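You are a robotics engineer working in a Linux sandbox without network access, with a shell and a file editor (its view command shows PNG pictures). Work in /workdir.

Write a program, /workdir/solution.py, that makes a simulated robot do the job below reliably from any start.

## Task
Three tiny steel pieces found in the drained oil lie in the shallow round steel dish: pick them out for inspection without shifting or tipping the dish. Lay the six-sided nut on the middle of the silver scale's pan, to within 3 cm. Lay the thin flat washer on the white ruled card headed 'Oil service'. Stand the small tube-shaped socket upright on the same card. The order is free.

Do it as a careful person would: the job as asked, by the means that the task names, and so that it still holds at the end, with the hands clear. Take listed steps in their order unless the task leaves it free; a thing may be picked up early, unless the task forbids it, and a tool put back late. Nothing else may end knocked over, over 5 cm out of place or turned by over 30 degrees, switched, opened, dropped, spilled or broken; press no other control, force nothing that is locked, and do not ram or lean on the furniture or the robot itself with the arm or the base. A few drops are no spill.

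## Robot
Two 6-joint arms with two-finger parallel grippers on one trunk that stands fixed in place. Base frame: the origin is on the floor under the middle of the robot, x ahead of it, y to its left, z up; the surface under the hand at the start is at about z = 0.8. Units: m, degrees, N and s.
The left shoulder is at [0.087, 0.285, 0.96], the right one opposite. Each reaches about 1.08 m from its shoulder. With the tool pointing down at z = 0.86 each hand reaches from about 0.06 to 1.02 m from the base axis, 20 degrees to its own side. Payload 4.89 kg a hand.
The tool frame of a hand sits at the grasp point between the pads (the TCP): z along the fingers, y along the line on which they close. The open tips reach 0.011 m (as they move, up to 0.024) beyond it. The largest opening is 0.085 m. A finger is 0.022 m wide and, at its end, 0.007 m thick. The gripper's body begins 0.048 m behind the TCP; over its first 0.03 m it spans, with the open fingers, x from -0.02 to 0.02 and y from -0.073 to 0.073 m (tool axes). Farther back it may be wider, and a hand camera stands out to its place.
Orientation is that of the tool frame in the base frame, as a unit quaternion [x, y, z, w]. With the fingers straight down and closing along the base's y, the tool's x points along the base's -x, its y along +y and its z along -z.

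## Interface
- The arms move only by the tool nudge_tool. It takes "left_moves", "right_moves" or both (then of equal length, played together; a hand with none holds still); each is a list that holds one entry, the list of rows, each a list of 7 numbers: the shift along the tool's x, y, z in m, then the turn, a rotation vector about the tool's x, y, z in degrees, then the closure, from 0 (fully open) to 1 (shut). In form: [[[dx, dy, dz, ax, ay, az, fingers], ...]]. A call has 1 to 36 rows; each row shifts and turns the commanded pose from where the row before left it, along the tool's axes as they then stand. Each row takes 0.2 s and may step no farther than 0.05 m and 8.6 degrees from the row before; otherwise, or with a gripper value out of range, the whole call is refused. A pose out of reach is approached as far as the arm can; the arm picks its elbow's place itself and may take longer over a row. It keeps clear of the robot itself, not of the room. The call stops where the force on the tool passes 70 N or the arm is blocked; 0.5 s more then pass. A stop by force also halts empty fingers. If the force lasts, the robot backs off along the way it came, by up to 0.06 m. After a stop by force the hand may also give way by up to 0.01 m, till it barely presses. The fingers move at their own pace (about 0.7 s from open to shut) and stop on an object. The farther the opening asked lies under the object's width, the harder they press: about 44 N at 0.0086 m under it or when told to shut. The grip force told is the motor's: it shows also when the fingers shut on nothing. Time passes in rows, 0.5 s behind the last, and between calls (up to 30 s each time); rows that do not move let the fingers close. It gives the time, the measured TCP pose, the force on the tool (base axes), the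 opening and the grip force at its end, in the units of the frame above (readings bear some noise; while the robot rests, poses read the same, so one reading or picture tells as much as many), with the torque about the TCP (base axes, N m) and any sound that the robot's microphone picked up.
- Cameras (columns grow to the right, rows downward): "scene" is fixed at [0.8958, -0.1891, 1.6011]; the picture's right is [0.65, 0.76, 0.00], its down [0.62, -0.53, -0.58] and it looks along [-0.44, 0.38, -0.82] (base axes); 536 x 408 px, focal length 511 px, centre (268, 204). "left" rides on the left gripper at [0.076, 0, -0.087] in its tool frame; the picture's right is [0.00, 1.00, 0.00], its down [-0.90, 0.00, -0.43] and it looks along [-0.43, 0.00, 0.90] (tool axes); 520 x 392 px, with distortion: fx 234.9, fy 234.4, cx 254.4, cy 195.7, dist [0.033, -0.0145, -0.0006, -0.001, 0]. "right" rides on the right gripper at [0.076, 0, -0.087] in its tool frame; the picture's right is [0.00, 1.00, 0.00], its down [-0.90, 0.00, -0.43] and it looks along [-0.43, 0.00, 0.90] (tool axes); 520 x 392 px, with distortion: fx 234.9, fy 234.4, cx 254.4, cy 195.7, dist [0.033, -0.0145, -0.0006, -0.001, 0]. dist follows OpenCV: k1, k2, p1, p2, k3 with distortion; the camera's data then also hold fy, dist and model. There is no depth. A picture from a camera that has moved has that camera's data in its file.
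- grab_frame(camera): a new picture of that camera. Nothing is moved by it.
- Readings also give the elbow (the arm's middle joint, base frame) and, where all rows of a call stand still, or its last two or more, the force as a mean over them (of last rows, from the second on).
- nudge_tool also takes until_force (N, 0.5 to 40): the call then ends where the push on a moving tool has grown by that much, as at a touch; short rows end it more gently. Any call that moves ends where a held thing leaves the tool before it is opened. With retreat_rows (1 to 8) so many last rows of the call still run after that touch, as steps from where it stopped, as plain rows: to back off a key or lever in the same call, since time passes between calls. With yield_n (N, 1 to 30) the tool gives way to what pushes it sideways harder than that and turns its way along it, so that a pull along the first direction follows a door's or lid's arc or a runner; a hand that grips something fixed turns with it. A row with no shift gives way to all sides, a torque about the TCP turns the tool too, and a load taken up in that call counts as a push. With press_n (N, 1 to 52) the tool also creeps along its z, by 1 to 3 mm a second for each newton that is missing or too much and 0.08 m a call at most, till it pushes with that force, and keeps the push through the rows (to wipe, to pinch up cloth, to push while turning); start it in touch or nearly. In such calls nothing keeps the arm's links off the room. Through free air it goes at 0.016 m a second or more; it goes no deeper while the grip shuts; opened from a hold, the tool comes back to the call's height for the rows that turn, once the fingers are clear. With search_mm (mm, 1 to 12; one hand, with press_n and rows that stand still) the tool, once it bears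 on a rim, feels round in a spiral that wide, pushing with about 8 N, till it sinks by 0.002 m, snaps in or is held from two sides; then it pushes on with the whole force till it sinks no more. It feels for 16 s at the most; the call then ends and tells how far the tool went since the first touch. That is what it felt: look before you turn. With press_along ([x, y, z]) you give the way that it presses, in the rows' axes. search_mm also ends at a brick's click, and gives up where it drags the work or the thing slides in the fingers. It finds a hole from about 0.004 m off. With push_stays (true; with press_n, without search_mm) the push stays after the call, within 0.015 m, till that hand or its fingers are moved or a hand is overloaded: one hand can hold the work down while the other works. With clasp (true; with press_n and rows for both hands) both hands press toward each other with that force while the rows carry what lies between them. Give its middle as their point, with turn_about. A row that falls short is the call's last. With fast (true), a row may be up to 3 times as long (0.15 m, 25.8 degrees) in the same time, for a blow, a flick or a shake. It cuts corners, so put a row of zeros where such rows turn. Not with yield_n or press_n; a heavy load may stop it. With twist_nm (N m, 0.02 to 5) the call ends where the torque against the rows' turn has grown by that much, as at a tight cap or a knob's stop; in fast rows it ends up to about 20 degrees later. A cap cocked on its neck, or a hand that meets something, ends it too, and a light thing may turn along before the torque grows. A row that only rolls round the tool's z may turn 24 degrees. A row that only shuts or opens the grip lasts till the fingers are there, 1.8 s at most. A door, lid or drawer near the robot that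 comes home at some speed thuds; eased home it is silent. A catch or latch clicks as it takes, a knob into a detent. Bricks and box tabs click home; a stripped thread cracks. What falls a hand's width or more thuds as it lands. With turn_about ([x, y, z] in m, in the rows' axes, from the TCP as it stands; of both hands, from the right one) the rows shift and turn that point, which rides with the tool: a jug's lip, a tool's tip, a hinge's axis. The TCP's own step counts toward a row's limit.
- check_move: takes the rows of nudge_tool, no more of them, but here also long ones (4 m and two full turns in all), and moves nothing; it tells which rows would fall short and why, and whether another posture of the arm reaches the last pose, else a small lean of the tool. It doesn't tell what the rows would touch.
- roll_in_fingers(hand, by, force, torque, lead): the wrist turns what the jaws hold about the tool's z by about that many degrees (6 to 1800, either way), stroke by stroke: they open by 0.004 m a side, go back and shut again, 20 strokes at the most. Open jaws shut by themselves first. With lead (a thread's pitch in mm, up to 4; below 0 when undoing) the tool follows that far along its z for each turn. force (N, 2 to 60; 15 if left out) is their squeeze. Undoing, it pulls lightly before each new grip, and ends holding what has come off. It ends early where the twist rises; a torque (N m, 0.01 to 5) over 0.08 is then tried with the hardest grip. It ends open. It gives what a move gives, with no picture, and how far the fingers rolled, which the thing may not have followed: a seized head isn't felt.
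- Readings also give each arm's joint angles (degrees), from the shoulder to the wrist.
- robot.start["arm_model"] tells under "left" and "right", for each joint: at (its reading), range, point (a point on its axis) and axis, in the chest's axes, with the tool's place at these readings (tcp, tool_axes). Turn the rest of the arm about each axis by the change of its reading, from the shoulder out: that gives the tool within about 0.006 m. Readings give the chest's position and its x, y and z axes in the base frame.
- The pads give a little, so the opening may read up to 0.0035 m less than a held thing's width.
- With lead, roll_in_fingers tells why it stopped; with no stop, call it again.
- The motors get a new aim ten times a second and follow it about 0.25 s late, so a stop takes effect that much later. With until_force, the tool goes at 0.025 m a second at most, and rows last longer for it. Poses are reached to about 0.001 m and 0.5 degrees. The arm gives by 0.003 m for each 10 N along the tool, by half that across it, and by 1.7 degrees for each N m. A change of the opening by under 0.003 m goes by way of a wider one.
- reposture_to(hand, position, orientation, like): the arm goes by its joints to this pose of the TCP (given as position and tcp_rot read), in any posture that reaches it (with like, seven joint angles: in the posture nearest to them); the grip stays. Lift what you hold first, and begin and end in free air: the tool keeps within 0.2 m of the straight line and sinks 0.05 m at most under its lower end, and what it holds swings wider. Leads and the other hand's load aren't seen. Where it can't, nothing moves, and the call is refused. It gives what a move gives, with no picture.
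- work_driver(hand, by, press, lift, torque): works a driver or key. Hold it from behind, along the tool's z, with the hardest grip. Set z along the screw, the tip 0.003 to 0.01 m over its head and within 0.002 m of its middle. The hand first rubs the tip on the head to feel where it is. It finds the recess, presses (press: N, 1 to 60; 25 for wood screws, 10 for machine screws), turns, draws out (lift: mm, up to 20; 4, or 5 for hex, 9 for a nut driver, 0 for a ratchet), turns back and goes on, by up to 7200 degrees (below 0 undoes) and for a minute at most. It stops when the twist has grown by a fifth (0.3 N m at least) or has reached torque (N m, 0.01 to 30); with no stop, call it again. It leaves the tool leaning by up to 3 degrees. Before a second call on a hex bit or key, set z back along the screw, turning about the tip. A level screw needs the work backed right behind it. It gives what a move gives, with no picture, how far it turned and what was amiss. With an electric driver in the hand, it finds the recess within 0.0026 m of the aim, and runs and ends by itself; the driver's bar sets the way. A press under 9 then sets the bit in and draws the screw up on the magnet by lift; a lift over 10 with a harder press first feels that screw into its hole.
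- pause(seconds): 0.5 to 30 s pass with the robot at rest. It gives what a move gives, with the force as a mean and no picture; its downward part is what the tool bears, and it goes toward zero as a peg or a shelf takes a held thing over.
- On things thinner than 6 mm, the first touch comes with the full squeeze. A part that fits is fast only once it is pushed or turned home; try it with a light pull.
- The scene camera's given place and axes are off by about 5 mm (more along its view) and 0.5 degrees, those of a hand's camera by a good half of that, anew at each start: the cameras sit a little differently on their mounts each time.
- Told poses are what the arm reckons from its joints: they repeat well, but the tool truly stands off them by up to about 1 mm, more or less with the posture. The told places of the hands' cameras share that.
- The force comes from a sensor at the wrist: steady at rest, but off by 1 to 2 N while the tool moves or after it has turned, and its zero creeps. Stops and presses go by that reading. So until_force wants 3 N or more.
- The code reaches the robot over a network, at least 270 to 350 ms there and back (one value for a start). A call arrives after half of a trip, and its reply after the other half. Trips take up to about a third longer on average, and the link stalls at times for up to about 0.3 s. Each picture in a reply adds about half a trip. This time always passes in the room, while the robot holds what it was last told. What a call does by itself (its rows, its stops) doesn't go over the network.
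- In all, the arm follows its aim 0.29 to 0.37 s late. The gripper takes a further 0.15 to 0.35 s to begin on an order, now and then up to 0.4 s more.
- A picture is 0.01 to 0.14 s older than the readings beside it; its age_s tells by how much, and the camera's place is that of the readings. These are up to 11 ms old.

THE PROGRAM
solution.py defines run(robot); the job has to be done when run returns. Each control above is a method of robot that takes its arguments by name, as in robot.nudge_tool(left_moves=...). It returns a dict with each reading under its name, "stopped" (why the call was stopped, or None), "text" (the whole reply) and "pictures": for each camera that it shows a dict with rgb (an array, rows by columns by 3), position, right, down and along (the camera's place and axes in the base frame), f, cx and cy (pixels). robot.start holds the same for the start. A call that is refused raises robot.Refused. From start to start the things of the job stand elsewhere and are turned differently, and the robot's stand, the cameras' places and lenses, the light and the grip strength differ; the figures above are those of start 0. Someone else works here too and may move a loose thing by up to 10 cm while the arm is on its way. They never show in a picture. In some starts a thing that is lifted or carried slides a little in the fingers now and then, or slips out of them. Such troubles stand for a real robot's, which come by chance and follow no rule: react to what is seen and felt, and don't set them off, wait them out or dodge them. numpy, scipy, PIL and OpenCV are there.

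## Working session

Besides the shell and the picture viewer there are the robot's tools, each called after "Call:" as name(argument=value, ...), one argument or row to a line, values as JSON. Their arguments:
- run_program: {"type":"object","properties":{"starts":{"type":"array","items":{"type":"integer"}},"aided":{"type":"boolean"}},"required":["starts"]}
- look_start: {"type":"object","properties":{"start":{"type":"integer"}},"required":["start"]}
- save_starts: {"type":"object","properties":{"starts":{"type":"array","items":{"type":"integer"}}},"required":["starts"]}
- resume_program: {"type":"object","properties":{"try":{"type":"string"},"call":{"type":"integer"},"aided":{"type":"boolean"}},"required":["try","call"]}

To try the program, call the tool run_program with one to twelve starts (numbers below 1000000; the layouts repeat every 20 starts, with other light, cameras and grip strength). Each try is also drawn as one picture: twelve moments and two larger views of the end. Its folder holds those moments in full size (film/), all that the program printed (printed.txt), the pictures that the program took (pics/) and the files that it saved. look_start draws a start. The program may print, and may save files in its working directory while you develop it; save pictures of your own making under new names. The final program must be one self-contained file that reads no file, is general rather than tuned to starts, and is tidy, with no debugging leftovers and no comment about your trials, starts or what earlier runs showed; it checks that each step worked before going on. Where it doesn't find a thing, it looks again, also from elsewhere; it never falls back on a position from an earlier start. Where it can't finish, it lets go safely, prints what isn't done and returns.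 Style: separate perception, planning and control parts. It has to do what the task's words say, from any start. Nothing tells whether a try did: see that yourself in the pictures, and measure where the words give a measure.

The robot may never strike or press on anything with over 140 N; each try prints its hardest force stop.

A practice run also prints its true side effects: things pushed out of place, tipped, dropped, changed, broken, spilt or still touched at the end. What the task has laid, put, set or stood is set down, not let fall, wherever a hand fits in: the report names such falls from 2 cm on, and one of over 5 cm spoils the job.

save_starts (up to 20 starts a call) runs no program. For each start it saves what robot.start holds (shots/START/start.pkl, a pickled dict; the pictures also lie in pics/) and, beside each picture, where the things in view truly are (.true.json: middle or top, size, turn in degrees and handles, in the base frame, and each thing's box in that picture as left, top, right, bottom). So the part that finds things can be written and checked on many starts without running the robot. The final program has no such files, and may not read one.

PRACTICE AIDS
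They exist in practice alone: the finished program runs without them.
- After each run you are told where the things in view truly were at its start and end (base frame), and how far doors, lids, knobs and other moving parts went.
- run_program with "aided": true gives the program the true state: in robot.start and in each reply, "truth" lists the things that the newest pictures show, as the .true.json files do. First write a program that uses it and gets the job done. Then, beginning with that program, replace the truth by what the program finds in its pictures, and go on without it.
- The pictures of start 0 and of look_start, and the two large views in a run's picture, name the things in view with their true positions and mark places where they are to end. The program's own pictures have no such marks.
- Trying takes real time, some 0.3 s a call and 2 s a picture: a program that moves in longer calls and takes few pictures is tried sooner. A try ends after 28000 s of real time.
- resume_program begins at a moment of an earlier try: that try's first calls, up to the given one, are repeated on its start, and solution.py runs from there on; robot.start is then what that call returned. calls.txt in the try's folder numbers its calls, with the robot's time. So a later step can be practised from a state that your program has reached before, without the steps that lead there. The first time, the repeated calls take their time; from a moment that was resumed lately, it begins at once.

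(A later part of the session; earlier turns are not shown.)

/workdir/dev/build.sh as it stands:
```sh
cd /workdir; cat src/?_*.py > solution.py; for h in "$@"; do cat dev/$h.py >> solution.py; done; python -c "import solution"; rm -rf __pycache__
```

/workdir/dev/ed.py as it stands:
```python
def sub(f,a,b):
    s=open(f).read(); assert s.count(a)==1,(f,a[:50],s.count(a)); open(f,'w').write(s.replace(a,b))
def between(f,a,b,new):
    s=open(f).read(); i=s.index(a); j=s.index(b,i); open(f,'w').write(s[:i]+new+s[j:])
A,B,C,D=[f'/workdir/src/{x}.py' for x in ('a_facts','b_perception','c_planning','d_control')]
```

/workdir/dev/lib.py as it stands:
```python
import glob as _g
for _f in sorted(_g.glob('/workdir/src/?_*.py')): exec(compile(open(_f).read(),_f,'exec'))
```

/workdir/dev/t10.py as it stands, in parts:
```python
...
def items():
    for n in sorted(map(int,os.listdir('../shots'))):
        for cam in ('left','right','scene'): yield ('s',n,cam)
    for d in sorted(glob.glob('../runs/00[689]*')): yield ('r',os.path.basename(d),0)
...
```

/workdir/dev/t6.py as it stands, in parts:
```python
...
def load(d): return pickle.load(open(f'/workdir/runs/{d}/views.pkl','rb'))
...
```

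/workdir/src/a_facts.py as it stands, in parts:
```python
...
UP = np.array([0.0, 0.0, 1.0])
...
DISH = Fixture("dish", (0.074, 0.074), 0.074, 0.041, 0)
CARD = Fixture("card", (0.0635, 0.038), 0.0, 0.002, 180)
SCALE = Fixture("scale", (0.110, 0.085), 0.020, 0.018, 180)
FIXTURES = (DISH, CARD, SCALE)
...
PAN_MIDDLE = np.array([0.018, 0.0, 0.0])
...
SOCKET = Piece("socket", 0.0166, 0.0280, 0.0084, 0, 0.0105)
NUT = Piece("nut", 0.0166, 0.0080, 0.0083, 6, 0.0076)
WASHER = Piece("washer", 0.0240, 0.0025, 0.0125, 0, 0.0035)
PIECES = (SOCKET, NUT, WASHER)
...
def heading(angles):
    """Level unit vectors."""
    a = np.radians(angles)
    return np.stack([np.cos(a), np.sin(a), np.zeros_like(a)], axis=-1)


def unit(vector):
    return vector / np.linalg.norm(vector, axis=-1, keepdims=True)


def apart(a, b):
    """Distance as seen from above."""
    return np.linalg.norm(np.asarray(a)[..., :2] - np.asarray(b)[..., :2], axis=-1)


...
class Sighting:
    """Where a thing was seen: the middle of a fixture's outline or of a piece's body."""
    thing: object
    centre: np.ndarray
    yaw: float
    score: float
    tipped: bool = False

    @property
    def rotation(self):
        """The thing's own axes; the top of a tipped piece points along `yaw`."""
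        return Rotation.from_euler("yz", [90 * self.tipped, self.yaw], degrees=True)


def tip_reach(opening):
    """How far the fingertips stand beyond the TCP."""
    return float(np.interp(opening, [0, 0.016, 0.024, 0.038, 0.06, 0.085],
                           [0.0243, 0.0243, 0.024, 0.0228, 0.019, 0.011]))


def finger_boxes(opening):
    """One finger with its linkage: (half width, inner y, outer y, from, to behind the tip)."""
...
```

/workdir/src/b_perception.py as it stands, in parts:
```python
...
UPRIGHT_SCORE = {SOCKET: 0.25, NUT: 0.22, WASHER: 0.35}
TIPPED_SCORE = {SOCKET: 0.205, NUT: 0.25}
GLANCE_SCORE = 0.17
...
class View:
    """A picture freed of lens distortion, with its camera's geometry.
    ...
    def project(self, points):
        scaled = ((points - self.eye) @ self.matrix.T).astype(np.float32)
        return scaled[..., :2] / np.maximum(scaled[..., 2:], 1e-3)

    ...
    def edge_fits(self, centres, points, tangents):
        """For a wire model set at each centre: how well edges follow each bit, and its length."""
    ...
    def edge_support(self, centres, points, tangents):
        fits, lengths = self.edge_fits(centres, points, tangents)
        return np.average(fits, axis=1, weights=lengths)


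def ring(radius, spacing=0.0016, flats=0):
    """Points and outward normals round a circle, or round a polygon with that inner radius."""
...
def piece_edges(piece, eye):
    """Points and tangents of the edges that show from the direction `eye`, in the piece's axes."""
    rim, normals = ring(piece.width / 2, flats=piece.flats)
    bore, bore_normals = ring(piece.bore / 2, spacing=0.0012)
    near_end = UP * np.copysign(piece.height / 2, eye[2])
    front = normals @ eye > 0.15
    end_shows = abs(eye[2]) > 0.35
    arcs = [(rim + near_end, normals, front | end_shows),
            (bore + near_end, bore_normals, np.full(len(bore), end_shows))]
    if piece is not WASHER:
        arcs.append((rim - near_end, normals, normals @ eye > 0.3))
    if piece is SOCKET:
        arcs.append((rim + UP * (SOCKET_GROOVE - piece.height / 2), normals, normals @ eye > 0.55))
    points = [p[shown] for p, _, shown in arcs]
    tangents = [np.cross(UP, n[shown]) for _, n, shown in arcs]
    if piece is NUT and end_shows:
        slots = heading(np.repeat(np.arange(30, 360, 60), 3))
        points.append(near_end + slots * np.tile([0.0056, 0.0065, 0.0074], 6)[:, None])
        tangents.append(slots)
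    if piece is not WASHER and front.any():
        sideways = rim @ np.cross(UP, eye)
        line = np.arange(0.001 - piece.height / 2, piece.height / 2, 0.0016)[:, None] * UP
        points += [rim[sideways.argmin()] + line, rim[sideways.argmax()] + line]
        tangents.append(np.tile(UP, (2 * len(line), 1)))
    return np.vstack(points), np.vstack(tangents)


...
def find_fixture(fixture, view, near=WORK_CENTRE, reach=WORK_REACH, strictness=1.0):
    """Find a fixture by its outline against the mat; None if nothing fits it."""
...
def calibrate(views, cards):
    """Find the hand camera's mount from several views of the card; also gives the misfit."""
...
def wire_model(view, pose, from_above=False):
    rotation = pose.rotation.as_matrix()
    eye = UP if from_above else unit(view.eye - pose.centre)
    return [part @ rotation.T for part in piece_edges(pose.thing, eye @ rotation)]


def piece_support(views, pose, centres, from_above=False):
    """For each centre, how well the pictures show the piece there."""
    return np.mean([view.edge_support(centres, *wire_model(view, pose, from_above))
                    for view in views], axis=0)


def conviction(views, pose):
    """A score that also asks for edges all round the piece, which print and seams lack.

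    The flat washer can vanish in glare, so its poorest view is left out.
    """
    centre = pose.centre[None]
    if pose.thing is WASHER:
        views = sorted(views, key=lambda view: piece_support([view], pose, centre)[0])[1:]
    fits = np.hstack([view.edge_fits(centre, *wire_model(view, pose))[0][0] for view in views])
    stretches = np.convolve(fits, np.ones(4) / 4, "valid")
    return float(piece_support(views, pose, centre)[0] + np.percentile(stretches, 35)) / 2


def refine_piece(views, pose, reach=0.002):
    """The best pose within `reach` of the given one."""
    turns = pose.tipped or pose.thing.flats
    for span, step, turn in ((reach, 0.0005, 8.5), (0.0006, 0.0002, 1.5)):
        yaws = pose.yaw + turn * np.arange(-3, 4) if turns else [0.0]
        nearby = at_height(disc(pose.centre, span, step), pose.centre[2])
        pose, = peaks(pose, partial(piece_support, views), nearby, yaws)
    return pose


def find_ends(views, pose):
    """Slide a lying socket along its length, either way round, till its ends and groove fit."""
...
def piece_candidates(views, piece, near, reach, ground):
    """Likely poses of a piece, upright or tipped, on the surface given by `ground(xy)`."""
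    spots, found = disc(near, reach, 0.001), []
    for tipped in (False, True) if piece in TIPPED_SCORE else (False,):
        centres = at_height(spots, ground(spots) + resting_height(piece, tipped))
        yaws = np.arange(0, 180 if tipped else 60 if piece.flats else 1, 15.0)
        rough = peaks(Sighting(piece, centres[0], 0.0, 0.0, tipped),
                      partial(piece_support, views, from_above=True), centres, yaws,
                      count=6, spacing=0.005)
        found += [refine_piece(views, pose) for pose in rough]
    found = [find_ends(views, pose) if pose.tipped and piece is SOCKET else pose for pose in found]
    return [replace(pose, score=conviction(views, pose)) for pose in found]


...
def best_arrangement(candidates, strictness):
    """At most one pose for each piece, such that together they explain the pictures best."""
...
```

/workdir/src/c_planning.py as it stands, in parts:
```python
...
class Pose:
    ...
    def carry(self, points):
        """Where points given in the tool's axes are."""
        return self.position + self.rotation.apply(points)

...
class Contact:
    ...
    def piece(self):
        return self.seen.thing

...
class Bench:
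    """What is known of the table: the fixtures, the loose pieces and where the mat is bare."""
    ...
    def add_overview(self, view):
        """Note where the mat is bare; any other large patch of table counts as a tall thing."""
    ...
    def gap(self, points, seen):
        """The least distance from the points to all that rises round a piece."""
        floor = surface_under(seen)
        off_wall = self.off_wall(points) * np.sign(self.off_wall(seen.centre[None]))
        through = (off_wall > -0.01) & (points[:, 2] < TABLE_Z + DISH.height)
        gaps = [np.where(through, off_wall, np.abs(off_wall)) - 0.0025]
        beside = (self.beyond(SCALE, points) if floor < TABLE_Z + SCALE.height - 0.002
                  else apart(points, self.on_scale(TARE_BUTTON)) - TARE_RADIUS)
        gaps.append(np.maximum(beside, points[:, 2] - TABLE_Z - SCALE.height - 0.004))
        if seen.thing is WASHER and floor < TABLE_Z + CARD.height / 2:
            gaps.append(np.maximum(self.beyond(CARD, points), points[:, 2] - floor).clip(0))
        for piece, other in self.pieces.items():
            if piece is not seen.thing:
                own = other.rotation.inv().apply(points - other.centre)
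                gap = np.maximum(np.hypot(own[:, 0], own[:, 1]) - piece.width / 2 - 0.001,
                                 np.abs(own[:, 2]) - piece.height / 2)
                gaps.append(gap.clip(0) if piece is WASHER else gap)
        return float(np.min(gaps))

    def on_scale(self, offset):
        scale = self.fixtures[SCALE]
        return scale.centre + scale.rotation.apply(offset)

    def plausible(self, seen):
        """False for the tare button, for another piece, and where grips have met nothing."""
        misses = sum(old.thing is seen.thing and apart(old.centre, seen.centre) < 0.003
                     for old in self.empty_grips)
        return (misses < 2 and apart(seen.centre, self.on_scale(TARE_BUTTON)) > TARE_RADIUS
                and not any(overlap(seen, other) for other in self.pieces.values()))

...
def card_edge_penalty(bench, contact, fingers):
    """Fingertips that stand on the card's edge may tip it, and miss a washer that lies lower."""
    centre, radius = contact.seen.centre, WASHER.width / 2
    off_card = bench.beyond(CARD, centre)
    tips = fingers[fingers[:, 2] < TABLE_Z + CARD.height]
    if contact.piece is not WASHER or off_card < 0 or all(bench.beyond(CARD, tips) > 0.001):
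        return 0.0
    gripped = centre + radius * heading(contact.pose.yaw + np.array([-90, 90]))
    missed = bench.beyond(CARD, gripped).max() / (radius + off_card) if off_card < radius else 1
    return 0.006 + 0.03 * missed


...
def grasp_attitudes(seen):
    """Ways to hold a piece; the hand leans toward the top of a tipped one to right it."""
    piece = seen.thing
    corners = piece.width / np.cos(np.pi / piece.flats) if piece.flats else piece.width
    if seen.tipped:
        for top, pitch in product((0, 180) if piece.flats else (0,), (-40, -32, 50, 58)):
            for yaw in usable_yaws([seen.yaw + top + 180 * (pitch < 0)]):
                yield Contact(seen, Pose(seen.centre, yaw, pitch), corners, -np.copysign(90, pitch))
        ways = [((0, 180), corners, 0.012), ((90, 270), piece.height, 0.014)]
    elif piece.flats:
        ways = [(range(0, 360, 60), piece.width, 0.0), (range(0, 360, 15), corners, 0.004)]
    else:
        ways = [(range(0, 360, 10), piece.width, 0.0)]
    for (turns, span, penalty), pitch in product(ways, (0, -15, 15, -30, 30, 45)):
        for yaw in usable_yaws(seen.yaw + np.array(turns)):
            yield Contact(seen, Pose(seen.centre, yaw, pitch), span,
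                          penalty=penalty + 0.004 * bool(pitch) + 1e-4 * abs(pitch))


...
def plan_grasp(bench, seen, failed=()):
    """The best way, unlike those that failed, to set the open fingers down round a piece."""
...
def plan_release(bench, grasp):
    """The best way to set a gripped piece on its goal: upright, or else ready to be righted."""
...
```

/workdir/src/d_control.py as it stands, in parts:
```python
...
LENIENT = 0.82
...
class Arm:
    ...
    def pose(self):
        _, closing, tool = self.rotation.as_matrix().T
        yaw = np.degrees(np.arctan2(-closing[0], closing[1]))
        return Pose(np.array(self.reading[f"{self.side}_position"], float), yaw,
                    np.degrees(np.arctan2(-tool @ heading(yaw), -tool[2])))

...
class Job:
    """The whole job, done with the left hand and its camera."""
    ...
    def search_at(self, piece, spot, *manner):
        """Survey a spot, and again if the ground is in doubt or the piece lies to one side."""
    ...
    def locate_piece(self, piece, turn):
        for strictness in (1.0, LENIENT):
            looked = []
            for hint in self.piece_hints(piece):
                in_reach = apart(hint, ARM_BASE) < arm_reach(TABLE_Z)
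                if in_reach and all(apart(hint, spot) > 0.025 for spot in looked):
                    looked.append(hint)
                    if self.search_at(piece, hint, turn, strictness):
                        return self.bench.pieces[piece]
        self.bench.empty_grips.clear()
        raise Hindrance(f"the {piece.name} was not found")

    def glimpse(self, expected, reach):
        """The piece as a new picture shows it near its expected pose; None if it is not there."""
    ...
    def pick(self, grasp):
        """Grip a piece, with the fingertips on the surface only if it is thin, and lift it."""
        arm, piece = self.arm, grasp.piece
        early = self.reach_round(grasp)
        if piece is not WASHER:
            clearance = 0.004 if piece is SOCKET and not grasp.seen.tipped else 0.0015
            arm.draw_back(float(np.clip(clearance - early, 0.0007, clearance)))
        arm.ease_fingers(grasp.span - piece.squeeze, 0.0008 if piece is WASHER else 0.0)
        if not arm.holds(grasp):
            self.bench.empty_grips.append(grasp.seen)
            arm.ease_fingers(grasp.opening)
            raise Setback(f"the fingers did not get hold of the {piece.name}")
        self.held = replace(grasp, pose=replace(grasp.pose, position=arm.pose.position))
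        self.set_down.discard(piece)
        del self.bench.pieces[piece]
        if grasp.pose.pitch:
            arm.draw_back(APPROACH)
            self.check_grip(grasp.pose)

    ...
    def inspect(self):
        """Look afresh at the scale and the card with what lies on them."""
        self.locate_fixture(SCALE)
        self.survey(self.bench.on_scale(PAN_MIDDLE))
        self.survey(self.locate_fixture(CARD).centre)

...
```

View /workdir/dev/m.png

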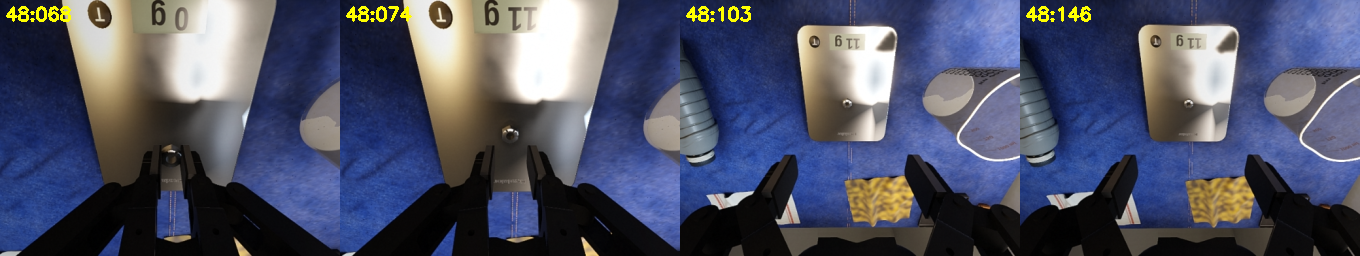

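```bash
cd /workdir/dev && cat > t19.py <<'EOF'
from lib import *
import json,glob,os,sys,pickle
def pic(d,n):
    j=json.load(open(f'/workdir/runs/{d}/pics/{n:03d}_left.json')); j['rgb']=cv2.imread(f'/workdir/runs/{d}/pics/{n:03d}_left.png')[...,::-1]; return j
def tcp(j):
    r,d,a=map(np.array,(j['right'],j['down'],j['along']))
    x=unit(-0.9*d-0.43*a); z=unit(-0.43*d+0.9*a)
    return np.array(j['position'])-0.076*x+0.087*z, Rotation.from_matrix(np.array([x,np.cross(z,x),z]).T)
def view(d,n,mount=np.zeros(6),w=0.085):
    j=pic(d,n); p,R=tcp(j); tip=tip_reach(w)
    return View(j,mount,[p+R.apply(list(product((-h,h),(s*i,s*o),(tip-nn,tip-f)))) for (h,i,o,nn,f),s in product(finger_boxes(w),(-1,1))])
def nums(d): return sorted(int(os.path.basename(f).split('_')[0]) for f in glob.glob(f'/workdir/runs/{d}/pics/*_left.png'))
def setup(d):
    f=f'/tmp/setup_{d}.pkl'
    if not os.path.exists(f):
        N=nums(d); vs=[view(d,n) for n in N[3:7]]; c=find_fixture(CARD,vs[0],tcp(pic(d,N[3]))[0],0.06)
        m,_=calibrate(vs,[find_fixture(CARD,v,c.centre,0.025,LENIENT) for v in vs])
        fx={F.name:find_fixture(F,view(d,n,m),tcp(pic(d,n))[0],0.08) for F,n in zip((SCALE,DISH,CARD),N[1:4])}
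        pickle.dump((m,{k:(v.centre,v.yaw) for k,v in fx.items()}),open(f,'wb'))
    m,fx=pickle.load(open(f,'rb')); b=Bench(); b.fixtures={F:Sighting(F,*fx[F.name],1) for F in FIXTURES}
    N=nums(d)
    for n in N[1:4]: b.add_overview(view(d,n,m))
    return m,b
def surveys(d):
    N=nums(d); P=[tcp(json.load(open(f'/workdir/runs/{d}/pics/{n:03d}_left.json'))) for n in N]
    Y=[np.degrees(np.arctan2(-R.as_matrix()[0,1],R.as_matrix()[1,1])) for p,R in P]; i=0
    while i<len(N)-2:
        if all(abs(P[i+k][0][2]-0.878)<0.004 for k in range(3)) and abs(abs(Y[i]-Y[i+2])-110)<2 and abs(Y[i]+Y[i+2]-2*Y[i+1])<3:
            yield N[i:i+3], P[i+1][0]-0.0224*heading(Y[i+1]); i+=3
        else: i+=1
def short(p): return f"{p.thing.name[0]}{'T' if p.tipped else 'U'}{p.score:.2f}"
if __name__=='__main__':
    for d in sys.argv[2:]:
        m,b=setup(d); k=0
        for ns,spot in surveys(d):
            where='dish' if apart(spot,b.fixtures[DISH].centre)<0.01 else 'card' if apart(spot,b.fixtures[CARD].centre)<0.01 else 'pan' if apart(spot,b.on_scale(PAN_MIDDLE))<0.01 else 'other'
            if where not in sys.argv[1]: continue
            k+=1
            if k>7: break
            vs=[view(d,n,m) for n in ns]; C=[p for P in PIECES for p in piece_candidates(vs,P,spot,0.058,b.ground) if b.plausible(p)]
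            A=best_arrangement(C,1.0); rest={}
            for p in sorted(C,key=lambda p:-p.score):
                if not any(a.thing is p.thing and a.tipped==p.tipped and apart(a.centre,p.centre)<0.006 for a in A): rest.setdefault((p.thing.name,p.tipped),p)
            print(d[-2:],ns[0],where,*[short(a)+(f"@{np.round(a.centre,3)}y{a.yaw:.0f}" if a.tipped else '') for a in A],'|',*[short(p) for p in rest.values() if p.score>0.15])
EOF
cat > /tmp/e.py <<'EOF'
import sys; sys.path.insert(0,'/workdir/dev')
from ed import *
sub(B,'TIPPED_SCORE = {SOCKET: 0.205, NUT: 0.25}','TIPPED_SCORE = {SOCKET: 0.205, NUT: 0.25, WASHER: 0.30}')
sub(B,'for tipped in (False, True) if piece in TIPPED_SCORE else (False,):','for tipped in (False, True):')
sub(B,'''    if pose.thing is WASHER:
        views = sorted''','''    if pose.thing is WASHER and not pose.tipped:
        views = sorted''')
EOF
python /tmp/e.py; (python t19.py dish 018_start41 018_start40 018_start44 > /tmp/a.txt &  python t19.py dish,card,pan 018_start45 018_start46 018_start47 018_start49 > /tmp/b.txt; wait); cat /tmp/a.txt /tmp/b.txt
```

```text
41 20 dish sU0.42 nU0.30 wU0.57 | wT0.31 wU0.27 nU0.19 nT0.18 sT0.16
41 48 dish nU0.30 wU0.58 | wT0.34 wU0.26 nU0.19 nT0.18 sT0.15
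41 76 dish wU0.58 | wT0.41 nU0.21 nT0.18 sT0.15
41 94 dish wT0.31@[0.514 0.062 0.826]y172 | wT0.27
41 248 dish wT0.39@[0.517 0.031 0.826]y16 | wT0.38
41 389 dish wT0.55@[0.51  0.063 0.812]y170 | wT0.52 nT0.15
41 528 dish wT0.58@[0.512 0.071 0.812]y160 | wT0.57
40 20 dish sU0.36 nU0.32 wU0.57 | wT0.31 wU0.23 nT0.18 nU0.17 sT0.17
40 48 dish nU0.31 wT0.58@[0.45  0.054 0.812]y176 | wU0.56 wT0.55 nT0.19 sT0.17 nU0.16
40 61 dish nU0.29 wU0.58 | wT0.33 nU0.19 wU0.18 nT0.16 sU0.16
40 88 dish wU0.56 | wT0.32 nU0.18 nT0.15 sT0.15
44 20 dish sU0.49 nU0.35 wU0.67 | wT0.26 nU0.22 wU0.21 sT0.16
44 48 dish nU0.34 wU0.68 | wT0.26 wU0.24 nU0.21 nT0.16 sT0.15
44 75 dish wU0.67 | wT0.29 nU0.22 sT0.16
44 94 dish wU0.66 | wT0.27 nU0.22 nT0.19
44 110 dish wT0.32@[0.503 0.065 0.826]y174 | wT0.30Traceback (most recent call last):
  File "/workdir/dev/t19.py", line 34, in <module>
    m,b=setup(d); k=0
        ~~~~~^^^
  File "/workdir/dev/t19.py", line 17, in setup
    m,_=calibrate(vs,[find_fixture(CARD,v,c.centre,0.025,LENIENT) for v in vs])
                                          ^^^^^^^^
AttributeError: 'NoneType' object has no attribute 'centre'
```

```bash
cd /workdir/dev && cat > /tmp/e.py <<'EOF'
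import sys; sys.path.insert(0,'/workdir/dev')
from ed import *
sub(B,'end_shows = abs(eye[2]) > 0.35\n','end_shows = abs(eye[2]) > 0.35 or piece is WASHER\n')
sub(B,'''    if piece is not WASHER:
        arcs.append((rim - near_end''','''    if piece is not WASHER or abs(eye[2]) < 0.7:
        arcs.append((rim - near_end''')
sub('/workdir/dev/t19.py',"c=find_fixture(CARD,vs[0],tcp(pic(d,N[3]))[0],0.06)","c=find_fixture(CARD,vs[0],tcp(pic(d,N[3]))[0],0.16,0.7); print('card',c.score,c.centre,tcp(pic(d,N[3]))[0])")
EOF
python /tmp/e.py; cat > t20.py <<'EOF'
from t19 import *
for d in sys.argv[2:]:
    try: m,b=setup(d)
    except Exception as e: print(d,e,[np.round(tcp(pic(d,n))[0],2).tolist() for n in nums(d)[:9]]); continue
    k=0
    for ns,spot in surveys(d):
        true=np.array([0.597,0.068]); pos=d.endswith('41') and ns[0]>90 and apart(spot,true)<0.056
        if d.endswith('41') and not pos and ns[0]>200: continue
        k+=1
        if k>int(sys.argv[1]): break
        vs=[view(d,n,m) for n in ns]; C=[p for p in piece_candidates(vs,WASHER,spot,0.058,b.ground) if p.tipped]
        def feat(p):
            op=np.array([abs(unit(v.eye-p.centre)@heading(p.yaw)) for v in vs]); s=np.array([piece_support([v],p,p.centre[None])[0] for v in vs])
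            sh=piece_support(vs,p,p.centre+np.array([-0.008,0.008])[:,None]*heading(p.yaw+90))
            return f"{p.score:.2f} op{np.round(op,2)} s{np.round(s,2)} sh{sh.mean():.2f}"
        T=[p for p in C if pos and apart(p.centre,true)<0.003]; F=[p for p in C if not(pos and apart(p.centre,true)<0.008)]
        print(d[-2:],ns[0],'F',feat(max(F,key=lambda p:p.score)),*(['TRUE',feat(max(T,key=lambda p:p.score)) if T else 'missed'] if pos else []),flush=True)
EOF
(python t20.py 24 018_start41 > /tmp/a.txt &  python t20.py 5 018_start40 018_start45 018_start46 018_start47  > /tmp/b.txt; wait); cat /tmp/a.txt /tmp/b.txt
```

```text
41 20 F 0.16 op[0.31 0.06 0.24] s[0.16 0.3  0.27] sh0.23
41 48 F 0.16 op[0.32 0.08 0.22] s[0.16 0.31 0.27] sh0.25
41 76 F 0.16 op[0.24 0.05 0.27] s[0.28 0.24 0.24] sh0.22
41 94 F 0.18 op[0.43 0.15 0.17] s[0.13 0.41 0.38] sh0.28 TRUE 0.35 op[0.09 0.36 0.27] s[0.36 0.43 0.41] sh0.22
41 110 F 0.49 op[0.1  0.   0.25] s[0.56 0.67 0.37] sh0.51
41 117 F 0.40 op[0.37 0.13 0.02] s[0.23 0.52 0.53] sh0.40 TRUE missed
41 127 F 0.49 op[0.19 0.02 0.15] s[0.51 0.68 0.44] sh0.49 TRUE missed
41 134 F 0.47 op[0.13 0.15 0.14] s[0.54 0.53 0.5 ] sh0.47
41 141 F 0.42 op[0.21 0.15 0.09] s[0.45 0.47 0.53] sh0.45
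41 148 F 0.45 op[0.08 0.11 0.3 ] s[0.57 0.51 0.41] sh0.45
41 154 F 0.38 op[0.13 0.47 0.03] s[0.49 0.21 0.67] sh0.42
41 161 F 0.41 op[0.13 0.26 0.01] s[0.45 0.33 0.69] sh0.45
41 168 F 0.47 op[0.12 0.27 0.03] s[0.44 0.45 0.65] sh0.51
41 174 F 0.49 op[0.03 0.26 0.14] s[0.75 0.37 0.52] sh0.54
41 181 F 0.42 op[0.07 0.22 0.34] s[0.68 0.41 0.38] sh0.48
41 188 F 0.28 op[0.2  0.07 0.07] s[0.17 0.4  0.52] sh0.33
41 194 F 0.50 op[0.14 0.26 0.03] s[0.53 0.39 0.74] sh0.55
41 248 F 0.23 op[0.34 0.08 0.2 ] s[0.13 0.57 0.3 ] sh0.29 TRUE 0.30 op[0.05 0.21 0.31] s[0.3  0.34 0.42] sh0.17
41 263 F 0.24 op[0.42 0.38 0.12] s[0.33 0.28 0.36] sh0.29 TRUE missed
41 271 F 0.49 op[0.17 0.   0.2 ] s[0.47 0.72 0.45] sh0.49 TRUE missed
41 278 F 0.46 op[0.14 0.   0.24] s[0.45 0.66 0.41] sh0.46 TRUE missed
41 389 F 0.32 op[0.31 0.07 0.19] s[0.24 0.55 0.34] sh0.34 TRUE missed
41 404 F 0.34 op[0.41 0.2  0.06] s[0.22 0.43 0.5 ] sh0.36 TRUE missed
41 413 F 0.49 op[0.17 0.01 0.19] s[0.52 0.69 0.4 ] sh0.49 TRUE missed
40 20 F 0.21 op[0.36 0.09 0.19] s[0.18 0.49 0.33] sh0.30
40 48 F 0.32 op[0.32 0.08 0.19] s[0.27 0.55 0.34] sh0.36
40 61 F 0.23 op[0.36 0.1  0.17] s[0.17 0.5  0.37] sh0.30
40 88 F 0.23 op[0.34 0.08 0.2 ] s[0.19 0.51 0.29] sh0.30
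40 115 F 0.10 op[0.   0.23 0.39] s[0.44 0.02 0.06] sh0.10
card 0.9869433641433716 [0.44695834 0.21707745 0.802     ] [0.43895834 0.05937745 1.02945112]
018_start45 'NoneType' object has no attribute 'centre' [[0.46, 0.32, 1.05], [0.68, 0.21, 1.03], [0.88, 0.23, 1.03], [0.44, 0.06, 1.03], [0.46, 0.22, 1.03], [0.48, 0.19, 0.9], [0.46, 0.18, 0.9], [0.45, 0.24, 0.9], [0.45, 0.08, 0.88]]
018_start46 'NoneType' object has no attribute 'score' [[0.54, 0.33, 1.04], [0.77, 0.09, 1.03], [0.66, 0.39, 1.03], [0.63, 0.12, 1.03], [0.54, -0.05, 1.03], [0.55, 0.29, 1.03], [0.56, 0.26, 0.9], [0.54, 0.25, 0.9], [0.54, 0.31, 0.9]]
card 0.9818214178085327 [0.45901954 0.34558655 0.802     ] [0.46731954 0.34898655 1.02901725]
47 20 F 0.18 op[0.31 0.07 0.24] s[0.2  0.44 0.21] sh0.26
47 48 F 0.17 op[0.23 0.08 0.34] s[0.22 0.4  0.15] sh0.25
47 76 F 0.16 op[0.34 0.08 0.22] s[0.15 0.37 0.25] sh0.25
47 104 F 0.08 op[0.01 0.27 0.13] s[0.25 0.07 0.15] sh0.09
47 114 F 0.36 op[0.02 0.15 0.35] s[0.68 0.46 0.19] sh0.41
```

```bash
cd /workdir/dev && cat > /tmp/e.py <<'EOF'
import sys; sys.path.insert(0,'/workdir/dev')
from ed import *
between(B,'def piece_support(','def refine_piece(','''def piece_support(views, pose, centres, from_above=False):
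    """For each centre, how well the pictures show the piece there.

    A washer on edge looks much like any line, so edges that run on past it count against it.
    """
    def support(shift):
        return np.mean([view.edge_support(centres + shift, *wire_model(view, pose, from_above))
                        for view in views], axis=0)

    if pose.thing is WASHER and pose.tipped:
        slide = 0.008 * heading(pose.yaw + 90)
        return 2 * support(0.0) - support(slide) - support(-slide)
    return support(0.0)


def conviction(views, pose):
    """A score that also asks for edges all round the piece, which print and seams lack.

    The flat washer can vanish in glare, so its poorest view is left out.
    """
    centre = pose.centre[None]
    if pose.thing is WASHER and not pose.tipped:
        views = sorted(views, key=lambda view: piece_support([view], pose, centre)[0])[1:]
    fits = np.hstack([view.edge_fits(centre, *wire_model(view, pose))[0][0] for view in views])
    stretches = np.convolve(fits, np.ones(4) / 4, "valid")
    scores = piece_support(views, pose, centre)[0], np.percentile(stretches, 35)
    return float(min(scores) if pose.thing is WASHER and pose.tipped else np.mean(scores))


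''')
T='/workdir/dev/t19.py'
between(T,"        N=nums(d); vs=","        pickle.dump",'''        N=nums(d); i=next(i for i,n in enumerate(N) if tcp(pic(d,n))[0][2]<0.95); vs=[view(d,n) for n in N[i-1:i+3]]; c=find_fixture(CARD,vs[0],tcp(pic(d,N[i-1]))[0],0.08)
        m,_=calibrate(vs,[find_fixture(CARD,v,c.centre,0.025,LENIENT) for v in vs])
        fx={F.name:max(filter(None,[find_fixture(F,view(d,n,m),tcp(pic(d,n))[0],0.08) for n in N[1:i]]),key=lambda s:s.score) for F in FIXTURES}
''')
sub('/workdir/dev/t20.py',''' op{np.round(op,2)} s{np.round(s,2)} sh{sh.mean():.2f}''',''' s{np.round(s,2)}''')
EOF
python /tmp/e.py; (python t20.py 30 018_start41 > /tmp/a.txt &  python t20.py 6 018_start40 018_start45 018_start46 018_start47 018_start43  > /tmp/b.txt; wait); cat /tmp/a.txt; sort -k4 -n -r /tmp/b.txt | head -6
```

```text
41 20 F 0.04 s[0.15 0.51 0.29]
41 48 F 0.02 s[0.19 0.49 0.16]
41 76 F 0.03 s[0.12 0.43 0.34]
41 94 F -0.01 s[0.19 0.19 0.22] TRUE 0.30 s[0.27 0.54 0.33]
41 110 F 0.13 s[0.17 0.1  0.13]
41 117 F -0.07 s[0.21 0.28 0.09] TRUE 0.28 s[0.32 0.51 0.48]
41 127 F -0.01 s[0.23 0.26 0.12] TRUE 0.32 s[0.57 0.46 0.28]
41 134 F 0.23 s[0.29 0.49 0.53]
41 141 F 0.03 s[0.2  0.12 0.28]
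41 148 F 0.14 s[0.1  0.23 0.16]
41 154 F 0.13 s[0.2  0.1  0.26]
41 161 F 0.01 s[0.13 0.08 0.35]
41 168 F 0.19 s[0.2  0.16 0.27]
41 174 F 0.12 s[0.6  0.62 0.19]
41 181 F 0.00 s[0.46 0.08 0.15]
41 188 F 0.08 s[0.33 0.47 0.48]
41 194 F 0.20 s[0.16 0.26 0.26]
41 248 F 0.05 s[0.08 0.27 0.29] TRUE 0.24 s[0.3  0.34 0.47]
41 263 F -0.03 s[0.19 0.2  0.21] TRUE 0.22 s[0.22 0.37 0.44]
41 271 F -0.02 s[0.21 0.31 0.19] TRUE 0.36 s[0.6  0.66 0.46]
41 278 F -0.01 s[0.19 0.15 0.26] TRUE 0.27 s[0.39 0.44 0.73]
41 389 F 0.03 s[0.21 0.34 0.19] TRUE 0.28 s[0.28 0.49 0.57]
41 404 F -0.06 s[0.21 0.19 0.26] TRUE 0.27 s[0.36 0.38 0.41]
41 413 F -0.02 s[0.19 0.31 0.12] TRUE 0.34 s[0.57 0.56 0.36]
41 419 F -0.00 s[0.13 0.28 0.27] TRUE 0.33 s[0.39 0.49 0.61]
41 528 F 0.00 s[0.07 0.28 0.14] TRUE 0.27 s[0.25 0.44 0.42]
41 543 F -0.06 s[0.08 0.26 0.23] TRUE 0.29 s[0.4  0.59 0.28]
41 551 F -0.01 s[0.1  0.22 0.3 ] TRUE 0.32 s[0.57 0.45 0.28]
41 664 F 0.03 s[0.06 0.34 0.21] TRUE 0.24 s[0.35 0.33 0.45]
41 678 F -0.14 s[0.21 0.23 0.19] TRUE 0.25 s[0.3  0.43 0.44]
43 40 F 0.22 s[0.36 0.32 0.39]
40 125 F 0.14 s[0.41 0.43 0.33]
46 118 F 0.12 s[0.37 0.53 0.47]
45 117 F 0.11 s[0.38 0.46 0.44]
43 69 F 0.11 s[0.2  0.49 0.39]
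43 98 F 0.09 s[0.34 0.68 0.36]
```

```bash
cd /workdir/dev && cat > /tmp/e.py <<'EOF'
import sys; sys.path.insert(0,'/workdir/dev')
from ed import *
sub(B,'NUT: 0.25, WASHER: 0.30}','NUT: 0.25, WASHER: 0.25}')
sub(C,'product((0, 180) if piece.flats else (0,), (-40','product((0,) if piece is SOCKET else (0, 180), (-40')
sub(C,'''        ways = [((0, 180), corners, 0.012), ((90, 270), piece.height, 0.014)]
''','''        ways = [((0, 180), corners, 0.012)]
        if piece is not WASHER:
            ways.append(((90, 270), piece.height, 0.014))
''')
sub(C,'if seen.thing is WASHER and floor <','if seen.flat and floor <')
sub(C,'gap.clip(0) if piece is WASHER else gap','gap.clip(0) if other.flat else gap')
sub(C,'if contact.piece is not WASHER or off_card','if not contact.seen.flat or off_card')
sub(A,'''    @property
    def rotation(self):
        """The thing's own''','''    @property
    def flat(self):
        return self.thing is WASHER and not self.tipped

    @property
    def on_edge(self):
        return self.thing is WASHER and self.tipped

    @property
    def rotation(self):
        """The thing's own''')
sub(B,'''    if pose.thing is WASHER and pose.tipped:
''','''    if pose.on_edge:
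''')
sub(B,'''    if pose.thing is WASHER and not pose.tipped:
''','''    if pose.flat:
''')
sub(B,'min(scores) if pose.thing is WASHER and pose.tipped else','min(scores) if pose.on_edge else')
sub(D,'''        if piece is not WASHER:
            clearance''','''        if not grasp.seen.flat:
            clearance''')
sub(D,'0.0008 if piece is WASHER else 0.0','0.0008 if grasp.seen.flat else 0.0')
sub(D,'''                    if self.search_at(piece, hint, turn, strictness):
                        return self.bench.pieces[piece]
''','''                    try:
                        if self.search_at(piece, hint, turn, strictness):
                            return self.bench.pieces[piece]
                    except Setback as setback:
                        print(f"Looking elsewhere: {setback}.")
''')
EOF
python /tmp/e.py; cat > t21.py <<'EOF'
from t19 import *
m,b=setup('018_start41')
b.pieces[SOCKET]=Sighting(SOCKET,np.array([0.467,0.371,0.816]),0,1)
for P in (WASHER,NUT):
  for y in (139,100,60,20):
    s=Sighting(P,np.array([0.597,0.068,0.814+P.width/2]),y,1,True); g=plan_grasp(b,s); r=g and plan_release(b,g)
    if not r: print(P.name,y,g,r); continue
    ih=g.pose.rotation.inv().apply(s.centre-g.pose.position)
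    print(P.name,y,'grasp',g.pose.yaw,g.pose.pitch,g.turn,'in hand',ih.round(4),'release',r.pose.yaw,r.pose.pitch,'fall',(r.pose.carry(ih)-r.seen.centre).round(4))
EOF
python t21.py
```

```text
washer 139 grasp -41.0 0 0.0 in hand [0.     0.     0.0111] release -10.0 0.0 fall [0.     0.     0.0009]
washer 100 grasp 100.0 -32 90.0 in hand [-0.0029 -0.      0.0181] release -30.0 58.0 fall [-0.     -0.      0.0088]
washer 60 grasp 60.0 -32 90.0 in hand [-0.0031  0.      0.0177] release -30.0 58.0 fall [0.     0.     0.0088]
washer 20 grasp 20.0 0 0.0 in hand [0.     0.     0.0111] release -10.0 0.0 fall [0.     0.     0.0009]
nut 139 grasp -41.0 -32 90.0 in hand [-0.0008  0.      0.0216] release -120.0 58.0 fall [ 0.    -0.     0.006]
nut 100 grasp 100.0 -32 90.0 in hand [-0.0009  0.      0.0215] release -120.0 58.0 fall [ 0.    -0.     0.006]
nut 60 grasp 60.0 -32 90.0 in hand [-0.0011  0.      0.0212] release -120.0 58.0 fall [0.    0.    0.006]
nut 20 grasp 20.0 0 0.0 in hand [0.     0.     0.0152] release 0.0 0.0 fall [0.     0.     0.0007]
```

```bash
cd /workdir/dev && cat > resume.py <<'EOF'

# dev only: go on with the socket and the nut already in place
_prep=Job.prepare
def _p(s): _prep(s); s.set_down={SOCKET,NUT}; s.inspect()
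Job.prepare=_p
MOST_TRIES=5
EOF
sh build.sh harness resume
```

```text
(no output)
```

Call:
resume_program(
  try="018_start41",
  call=74,
  aided=true,
)

```text
start 41: the program ran to its end; ended at 2168 s after 852 calls; force stops 0; side effects: none; picture: runs/019_start41/film.png
truly, at the start (base frame, m): nut middle [0.57, 0.025, 0.818], turned -90.0 degrees; kitchen scale pan top [0.828, 0.2, 0.818], turned -90.0 degrees; washer middle [0.59, 0.075, 0.815], turned -90.0 degrees; index card middle [0.488, 0.366, 0.801], turned 164.0 degrees; wrench socket middle [0.54, 0.065, 0.828], turned -90.0 degrees; steel parts dish middle [0.57, 0.05, 0.821], turned -90.0 degrees; short tape strip middle [0.737, -0.26, 0.868], turned -93.0 degrees; kitchen scale tare button middle [0.724, 0.145, 0.819], slid to -0.0 (shut 0.0, open 0.002); taped engine oil bottle middle [0.795, -0.233, 0.835], turned -93.0 degrees; long tape strip middle [0.788, -0.252, 0.868], turned -93.0 degrees; kinked tape strip middle [0.812, -0.262, 0.867], turned -93.0 degrees; oil type note middle [0.711, -0.334, 0.8], its own corners [[0.689, -0.286, 0.8], [0.688, -0.382, 0.802], [0.733, -0.383, 0.8], [0.734, -0.287, 0.8]], 100% lying open; kitchen scale middle [0.81, 0.2, 0.809], turned -90.0 degrees; measuring jug middle [0.81, 0.42, 0.872], turned 110.0 degrees; oil bottle cap middle [0.907, -0.224, 0.835], turned -93.0 degrees; long funnel middle [0.784, -0.358, 0.824], turned 118.0 degrees
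truly, at the end (base frame, m): nut middle [0.827, 0.2, 0.822], turned -120.0 degrees; kitchen scale pan top [0.828, 0.2, 0.818], turned -90.0 degrees; washer middle [0.515, 0.357, 0.803], turned -165.0 degrees; index card middle [0.488, 0.366, 0.801], turned 164.0 degrees; wrench socket middle [0.467, 0.371, 0.816], turned -54.0 degrees; steel parts dish middle [0.57, 0.05, 0.821], turned -90.0 degrees; measuring jug middle [0.81, 0.42, 0.872], turned 110.0 degrees; kitchen scale tare button middle [0.724, 0.145, 0.819], slid to -0.0 (shut 0.0, open 0.002); kitchen scale middle [0.81, 0.2, 0.809], turned -90.0 degrees; oil type note middle [0.711, -0.334, 0.8], its own corners [[0.689, -0.286, 0.8], [0.688, -0.382, 0.802], [0.733, -0.383, 0.8], [0.734, -0.287, 0.8]], 100% lying open; short tape strip middle [0.737, -0.26, 0.868], turned -93.0 degrees
truly, parts that move: kitchen scale tare button slides from 0 (shut) to 2 (open) mm: -0 at the start, -0 to -0 on the way, -0 at the end
Looking elsewhere: the hand did not arrive (out of reach).
Trying again: the washer is no longer where it was seen.
Looking elsewhere: the hand did not arrive (out of reach).
Looking elsewhere: the hand did not arrive (out of reach).
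Looking elsewhere: the hand did not arrive (out of reach).
Trying again: the washer is no longer where it was seen.
Looking elsewhere: the hand did not arrive (out of reach).
Done: the socket on the card.
Done: the nut on the scale.
Done: the washer on the card.
```

```bash
cd /workdir/runs/019_start41; grep -v " mv " log.txt | grep -v -E "survey|best_arrangement -> *$|locate_fixture" | grep -E "washer|plan_|pick|lower|deliver|cpu" | cut -c1-230; echo; grep -A22 -E "plan_grasp" log.txt | tail -23 | cut -c1-190
```

```text
 237.7 best_arrangement -> <washer [0.597  0.0688 0.826 ] y140 s0.32 TIPPED err[0.  0.8 0. ] tilt90>
 237.7 plan_grasp -> C(P([0.597  0.0688 0.8374],-40,0),span0.0240,play0.007,turn0.0,off0.000,r0.032)
 247.3 glimpse <washer [0.5965 0.0686 0.826 ] y142 s0.44 TIPPED err[-0.5  0.6  0. ] tilt90>
 251.1 glimpse <washer [0.5972 0.0693 0.826 ] y140 s0.67 TIPPED err[0.2 1.3 0. ] tilt90>
 259.5 pick -> None
 259.5 plan_grasp -> C(P([0.509  0.3603 0.8251],0,0),span0.0240,play0.011,turn0.0,off0.000,r0.317)
 259.5 plan_grasp -> C(P([0.509  0.3603 0.8251],10,0),span0.0240,play0.011,turn0.0,off0.000,r0.317)
 259.5 plan_grasp -> C(P([0.4971 0.3624 0.8274],-10,-32),span0.0240,play0.011,turn90.0,off0.012,r0.317)
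 259.5 plan_release -> C(P([0.5087 0.3603 0.8265],-10,0),span0.0240,play0.007,turn0.0,off0.000,r0.317)
 271.6 lower P([0.5087 0.3603 0.8265],-10,0) -> True
 276.3 glimpse <washer [0.51   0.3611 0.814 ] y172 s0.81 TIPPED err[-0.   1.1  0. ] tilt90>
 276.3 deliver -> None
 324.5 best_arrangement -> <washer [0.5101 0.3613 0.814 ] y168 s0.28 TIPPED err[0.1 1.3 0. ] tilt90>
 765.1 best_arrangement -> <washer [0.5102 0.363  0.814 ] y-7 s0.22 TIPPED err[0.2 3.  0. ] tilt90>
 791.3 best_arrangement -> <washer [0.5101 0.3616 0.814 ] y170 s0.28 TIPPED err[0.1 1.6 0. ] tilt90>
 818.5 best_arrangement -> <socket [0.467  0.3722 0.816 ] y0 s0.37 err[-0.   1.2  0. ] tilt0> <washer [0.4335 0.4077 0.812 ] y150 s0.22 TIPPED err[-76.5  47.7  -2. ] tilt90>
 851.8 best_arrangement -> <socket [0.4669 0.3721 0.816 ] y0 s0.43 err[-0.1  1.1  0. ] tilt0> <washer [0.4196 0.3602 0.812 ] y0 s0.25 TIPPED err[-90.4   0.2  -2. ] tilt90>
 885.8 best_arrangement -> <washer [0.7055 0.2774 0.812 ] y140 s0.24 TIPPED err[195.5 -82.6  -2. ] tilt90>
 885.8 plan_grasp -> C(P([0.6993 0.2825 0.8231],-40,0),span0.0240,play0.011,turn0.0,off0.008,r0.266)
 896.4 glimpse NONE <washer [0.7055 0.2774 0.812 ] y140 s0.24 TIPPED err[195.5 -82.6  -2. ] tilt90>
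 896.4 pick !! the washer is no longer where it was seen
1482.5 best_arrangement -> <washer [0.5279 0.3635 0.814 ] y82 s0.22 TIPPED err[17.9  3.5  0. ] tilt90>
1499.2 best_arrangement -> <washer [0.5279 0.3635 0.814 ] y80 s0.22 TIPPED err[17.9  3.5  0. ] tilt90>
1499.2 plan_grasp -> C(P([0.5255 0.3499 0.8267],80,-40),span0.0240,play0.011,turn90.0,off0.014,r0.317)
1508.7 glimpse NONE <washer [0.5279 0.3635 0.814 ] y80 s0.22 TIPPED err[17.9  3.5  0. ] tilt90>
1508.7 pick !! the washer is no longer where it was seen
1543.6 best_arrangement -> <washer [0.51   0.3616 0.814 ] y170 s0.26 TIPPED err[0.  1.6 0. ] tilt90>
1570.8 best_arrangement -> <socket [0.4668 0.372  0.816 ] y0 s0.41 err[-0.2  1.   0. ] tilt0> <washer [0.4441 0.378  0.814 ] y80 s0.29 TIPPED err[-65.9  18.    0. ] tilt90>
2001.7 best_arrangement -> <socket [0.4669 0.3721 0.816 ] y0 s0.47 err[-0.1  1.1  0. ] tilt0> <washer [0.4193 0.3603 0.812 ] y2 s0.28 TIPPED err[-90.7   0.3  -2. ] tilt90>
2034.7 best_arrangement -> <socket [0.467 0.372 0.816] y0 s0.40 err[-0.  1.  0.] tilt0> <washer [0.4441 0.3782 0.814 ] y80 s0.22 TIPPED err[-65.9  18.2   0. ] tilt90>
2067.4 best_arrangement -> <washer [0.5099 0.362  0.814 ] y170 s0.23 TIPPED err[-0.1  2.   0. ] tilt90>
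2080.5 best_arrangement -> <socket [0.4672 0.3718 0.816 ] y0 s0.42 err[0.2 0.8 0. ] tilt0> <washer [0.5096 0.3613 0.814 ] y-10 s0.22 TIPPED err[-0.4  1.3  0. ] tilt90>
2080.5 plan_grasp -> C(P([0.4977 0.3634 0.8274],-10,-32),span0.0240,play0.011,turn90.0,off0.012,r0.318)
2092.1 glimpse <washer [0.5096 0.361  0.814 ] y-10 s0.93 TIPPED err[-0.4  1.   0. ] tilt90>
2096.3 glimpse <washer [0.5104 0.3608 0.814 ] y-18 s0.72 TIPPED err[0.4 0.8 0. ] tilt90>
2106.8 pick -> None
2106.8 plan_release -> C(P([0.522  0.3529 0.824 ],-30,58),span0.0240,play0.011,turn90.0,off0.015,r0.318)
2118.8 lower P([0.522  0.3529 0.824 ],-30,58) -> True
2118.8   MOVED washer [0.515, 0.358, 0.809] [0.515, 0.357, 0.803] 180
2124.7 glimpse <washer [0.5142 0.3583 0.8032] y0 s0.58 err[-0.8  1.3  0.2] tilt180>
2124.7 deliver -> None
2158.0 best_arrangement -> <socket [0.4673 0.3719 0.816 ] y0 s0.45 err[0.3 0.9 0. ] tilt0> <washer [0.5146 0.3581 0.8032] y0 s0.56 err[-0.4  1.1  0.2] tilt180>
2167.8 cpu 513.033692154

2080.5 plan_grasp -> C(P([0.4977 0.3634 0.8274],-10,-32),span0.0240,play0.011,turn90.0,off0.012,r0.318)
2080.5       mv 18 [0.4757, 0.3669, 0.8633] [-2.0, 0.1, -2.9] 0.0354 0.0 
2090.5       mv 3 [0.4756, 0.3671, 0.8632] [0.4, 0.0, -0.1] 0.0354 0.1 
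2092.1 glimpse <washer [0.5096 0.361  0.814 ] y-10 s0.93 TIPPED err[-0.4  1.   0. ] tilt90>
2092.1       mv 13 [0.4913, 0.3645, 0.8372] [-0.4, 0.2, 0.2] 0.0354 0.1 
2096.3 glimpse <washer [0.5104 0.3608 0.814 ] y-18 s0.72 TIPPED err[0.4 0.8 0. ] tilt90>
2096.3       mv 17 [0.498, 0.3632, 0.8279] [0.4, -0.2, 0.1] 0.0354 0.6 stopped in row 12 (left hand): the force on the tool changed
2100.1       mv 3 [0.4971, 0.3633, 0.8288] [0.3, -0.4, -0.4] 0.0354 0.1 
2101.8       mv 6 [0.4971, 0.3633, 0.8287] [0.3, -0.7, -0.2] 0.0231 16.7 
2104.4       mv 7 [0.4746, 0.3678, 0.8642] [0.6, -0.6, -0.8] 0.0231 16.6  [ 0.0134 -0.0028 -0.0142] 90
2106.8 pick -> None
2106.8 plan_release -> C(P([0.522  0.3529 0.824 ],-30,58),span0.0240,play0.011,turn90.0,off0.015,r0.318)
2106.8       mv 22 [0.522, 0.3527, 0.8645] [-3.7, -1.0, -2.8] 0.0231 16.4  [-0.01    0.0063 -0.0155] 178
2112.2       mv 16 [0.5224, 0.3531, 0.8299] [0.4, -0.3, 0.4] 0.0231 15.3  [-0.0084  0.0049 -0.0149] 180
2116.5       mv 13 [0.5226, 0.3531, 0.8244] [-0.8, 0.2, 1.1] 0.0231 15.9 stopped in row 8 (left hand): the force on the tool changed  [-0.0076  0.0049 -0.0154] 180
2118.8 lower P([0.522  0.3529 0.824 ],-30,58) -> True
2118.8   MOVED washer [0.515, 0.358, 0.809] [0.515, 0.357, 0.803] 180
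2118.8       mv 6 [0.5227, 0.353, 0.8245] [-0.2, 0.4, -0.3] 0.0357 0.1 
2121.7       mv 10 [0.5721, 0.3235, 0.8643] [-0.3, 0.4, -0.7] 0.0357 0.0 
2124.7 glimpse <washer [0.5142 0.3583 0.8032] y0 s0.58 err[-0.8  1.3  0.2] tilt180>
2124.7 deliver -> None
2124.7       mv 5 [0.5911, 0.3128, 0.8783] [-0.5, 0.6, -0.2] 0.0357 0.0 
2127.2       mv 17 [0.8199, 0.2004, 1.029] [2.7, 1.3, 0.6] 0.0853 0.0 
```

```bash
cd /workdir/dev && cat > t22.py <<'EOF'
from t19 import *
d='018_start40'; m,b=setup(d)
p,R=tcp(pic(d,57)); t=R.apply(UP); print(p,t,p+t*(0.822-p[2])/t[2],b.fixtures[DISH].centre)
g=np.random.default_rng(0)
for k in range(4):
    mm=m+g.normal(size=6)*[1e-4,1e-4,1e-4,5e-4,5e-4,5e-4]*(k>0)
    vs=[view(d,n,mm) for n in (48,51,53)]
    C=sorted(piece_candidates(vs,NUT,b.fixtures[DISH].centre+g.normal(size=3)*3e-4,0.058,b.ground),key=lambda p:-p.score)
    print(*[short(a)+f"@{np.round(a.centre,3)}" for a in C[:3]])
EOF
python t22.py
```

```text
[0.51150944 0.0243541  0.87254918] [ 1.12004393e-03 -7.06730197e-04 -9.99999123e-01] [0.51156606 0.02431837 0.822     ] [0.51030009 0.05319392 0.841     ]
nU0.31@[0.511 0.025 0.818] nU0.18@[0.53  0.072 0.818] nU0.17@[0.527 0.073 0.818]
nU0.32@[0.511 0.025 0.818] nT0.19@[0.51  0.025 0.822] nU0.19@[0.531 0.072 0.818]
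nU0.31@[0.511 0.025 0.818] nT0.18@[0.51  0.025 0.822] nT0.18@[0.53  0.071 0.822]
nU0.32@[0.511 0.025 0.818] nT0.19@[0.509 0.025 0.822] nU0.17@[0.53  0.072 0.818]
```

```bash
cd /workdir/runs/018_start40; for n in 053 057 061 065 068 069; do [ -f pics/${n}_left.json ] && echo $n $(cut -c1-150 pics/${n}_left.json) $(grep -o '"age_s.*' pics/${n}_left.json); done; ls pics | grep png | sed -n 20,32p | tr '\n' ' '; sed -n 42,56p calls.txt | tr '\n' ';'; ls film; cd /workdir/dev; python - <<'EOF'
from t19 import *
d='018_start40'; m,b=setup(d); N=nums(d); i=N.index(57); ims=[]
for n in (N[i],N[i+1],N[i+4]):
    v=view(d,n,m); im=v.rgb[...,::-1].astype('u1').copy()
    for p in v.project(b.fixtures[DISH].centre+ring(0.074,0.01)[0]): cv2.circle(im,tuple(int(x) for x in p),2,(0,255,0),-1)
    ims.append(cv2.putText(im,str(n),(5,20),0,0.6,(0,255,255),2))
cv2.imwrite('m.png',np.hstack(ims))
EOF
```

```text
053 {"position": [0.4875, 0.0845, 0.9638], "right": [0.8176, 0.5758, 0.0022], "down": [0.5168, -0.7355, 0.4381], "along": [0.2539, -0.3571, -0.8989], "f": "age_s": 0.03}
057 {"position": [0.5078, -0.0515, 0.9596], "right": [-0.9988, 0.0474, -0.0011], "down": [0.0424, 0.9016, 0.4305], "along": [0.0215, 0.43, -0.9026], "f": "age_s": 0.034}
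061 {"position": [0.4783, 0.0303, 0.9647], "right": [-0.5704, 0.8213, 0.0055], "down": [0.743, 0.5132, 0.4296], "along": [0.35, 0.2491, -0.903], "f": 234. "age_s": 0.022}
051_left.png 053_left.png 057_left.png 061_left.png 063_left.png 066_left.png 070_left.png 072_left.png 079_left.png 085_left.png 088_left.png 090_left.png 092_left.png 42 83.0 s grab_frame;43 89.7 s nudge_tool;44 91.3 s nudge_tool;45 91.6 s grab_frame;46 93.3 s nudge_tool;47 96.1 s nudge_tool;48 96.4 s grab_frame;49 99.5 s nudge_tool;50 99.9 s grab_frame;51 103.0 s nudge_tool;52 103.3 s grab_frame;53 107.7 s nudge_tool;54 109.2 s nudge_tool;55 109.5 s grab_frame;56 112.8 s nudge_tool;00_0s.png
01_14s.png
02_29s.png
03_46s.png
04_66s.png
05_79s.png
06_103s.png
07_116s.png
08_142s.png
09_174s.png
10_194s.png
11_218s.png
```

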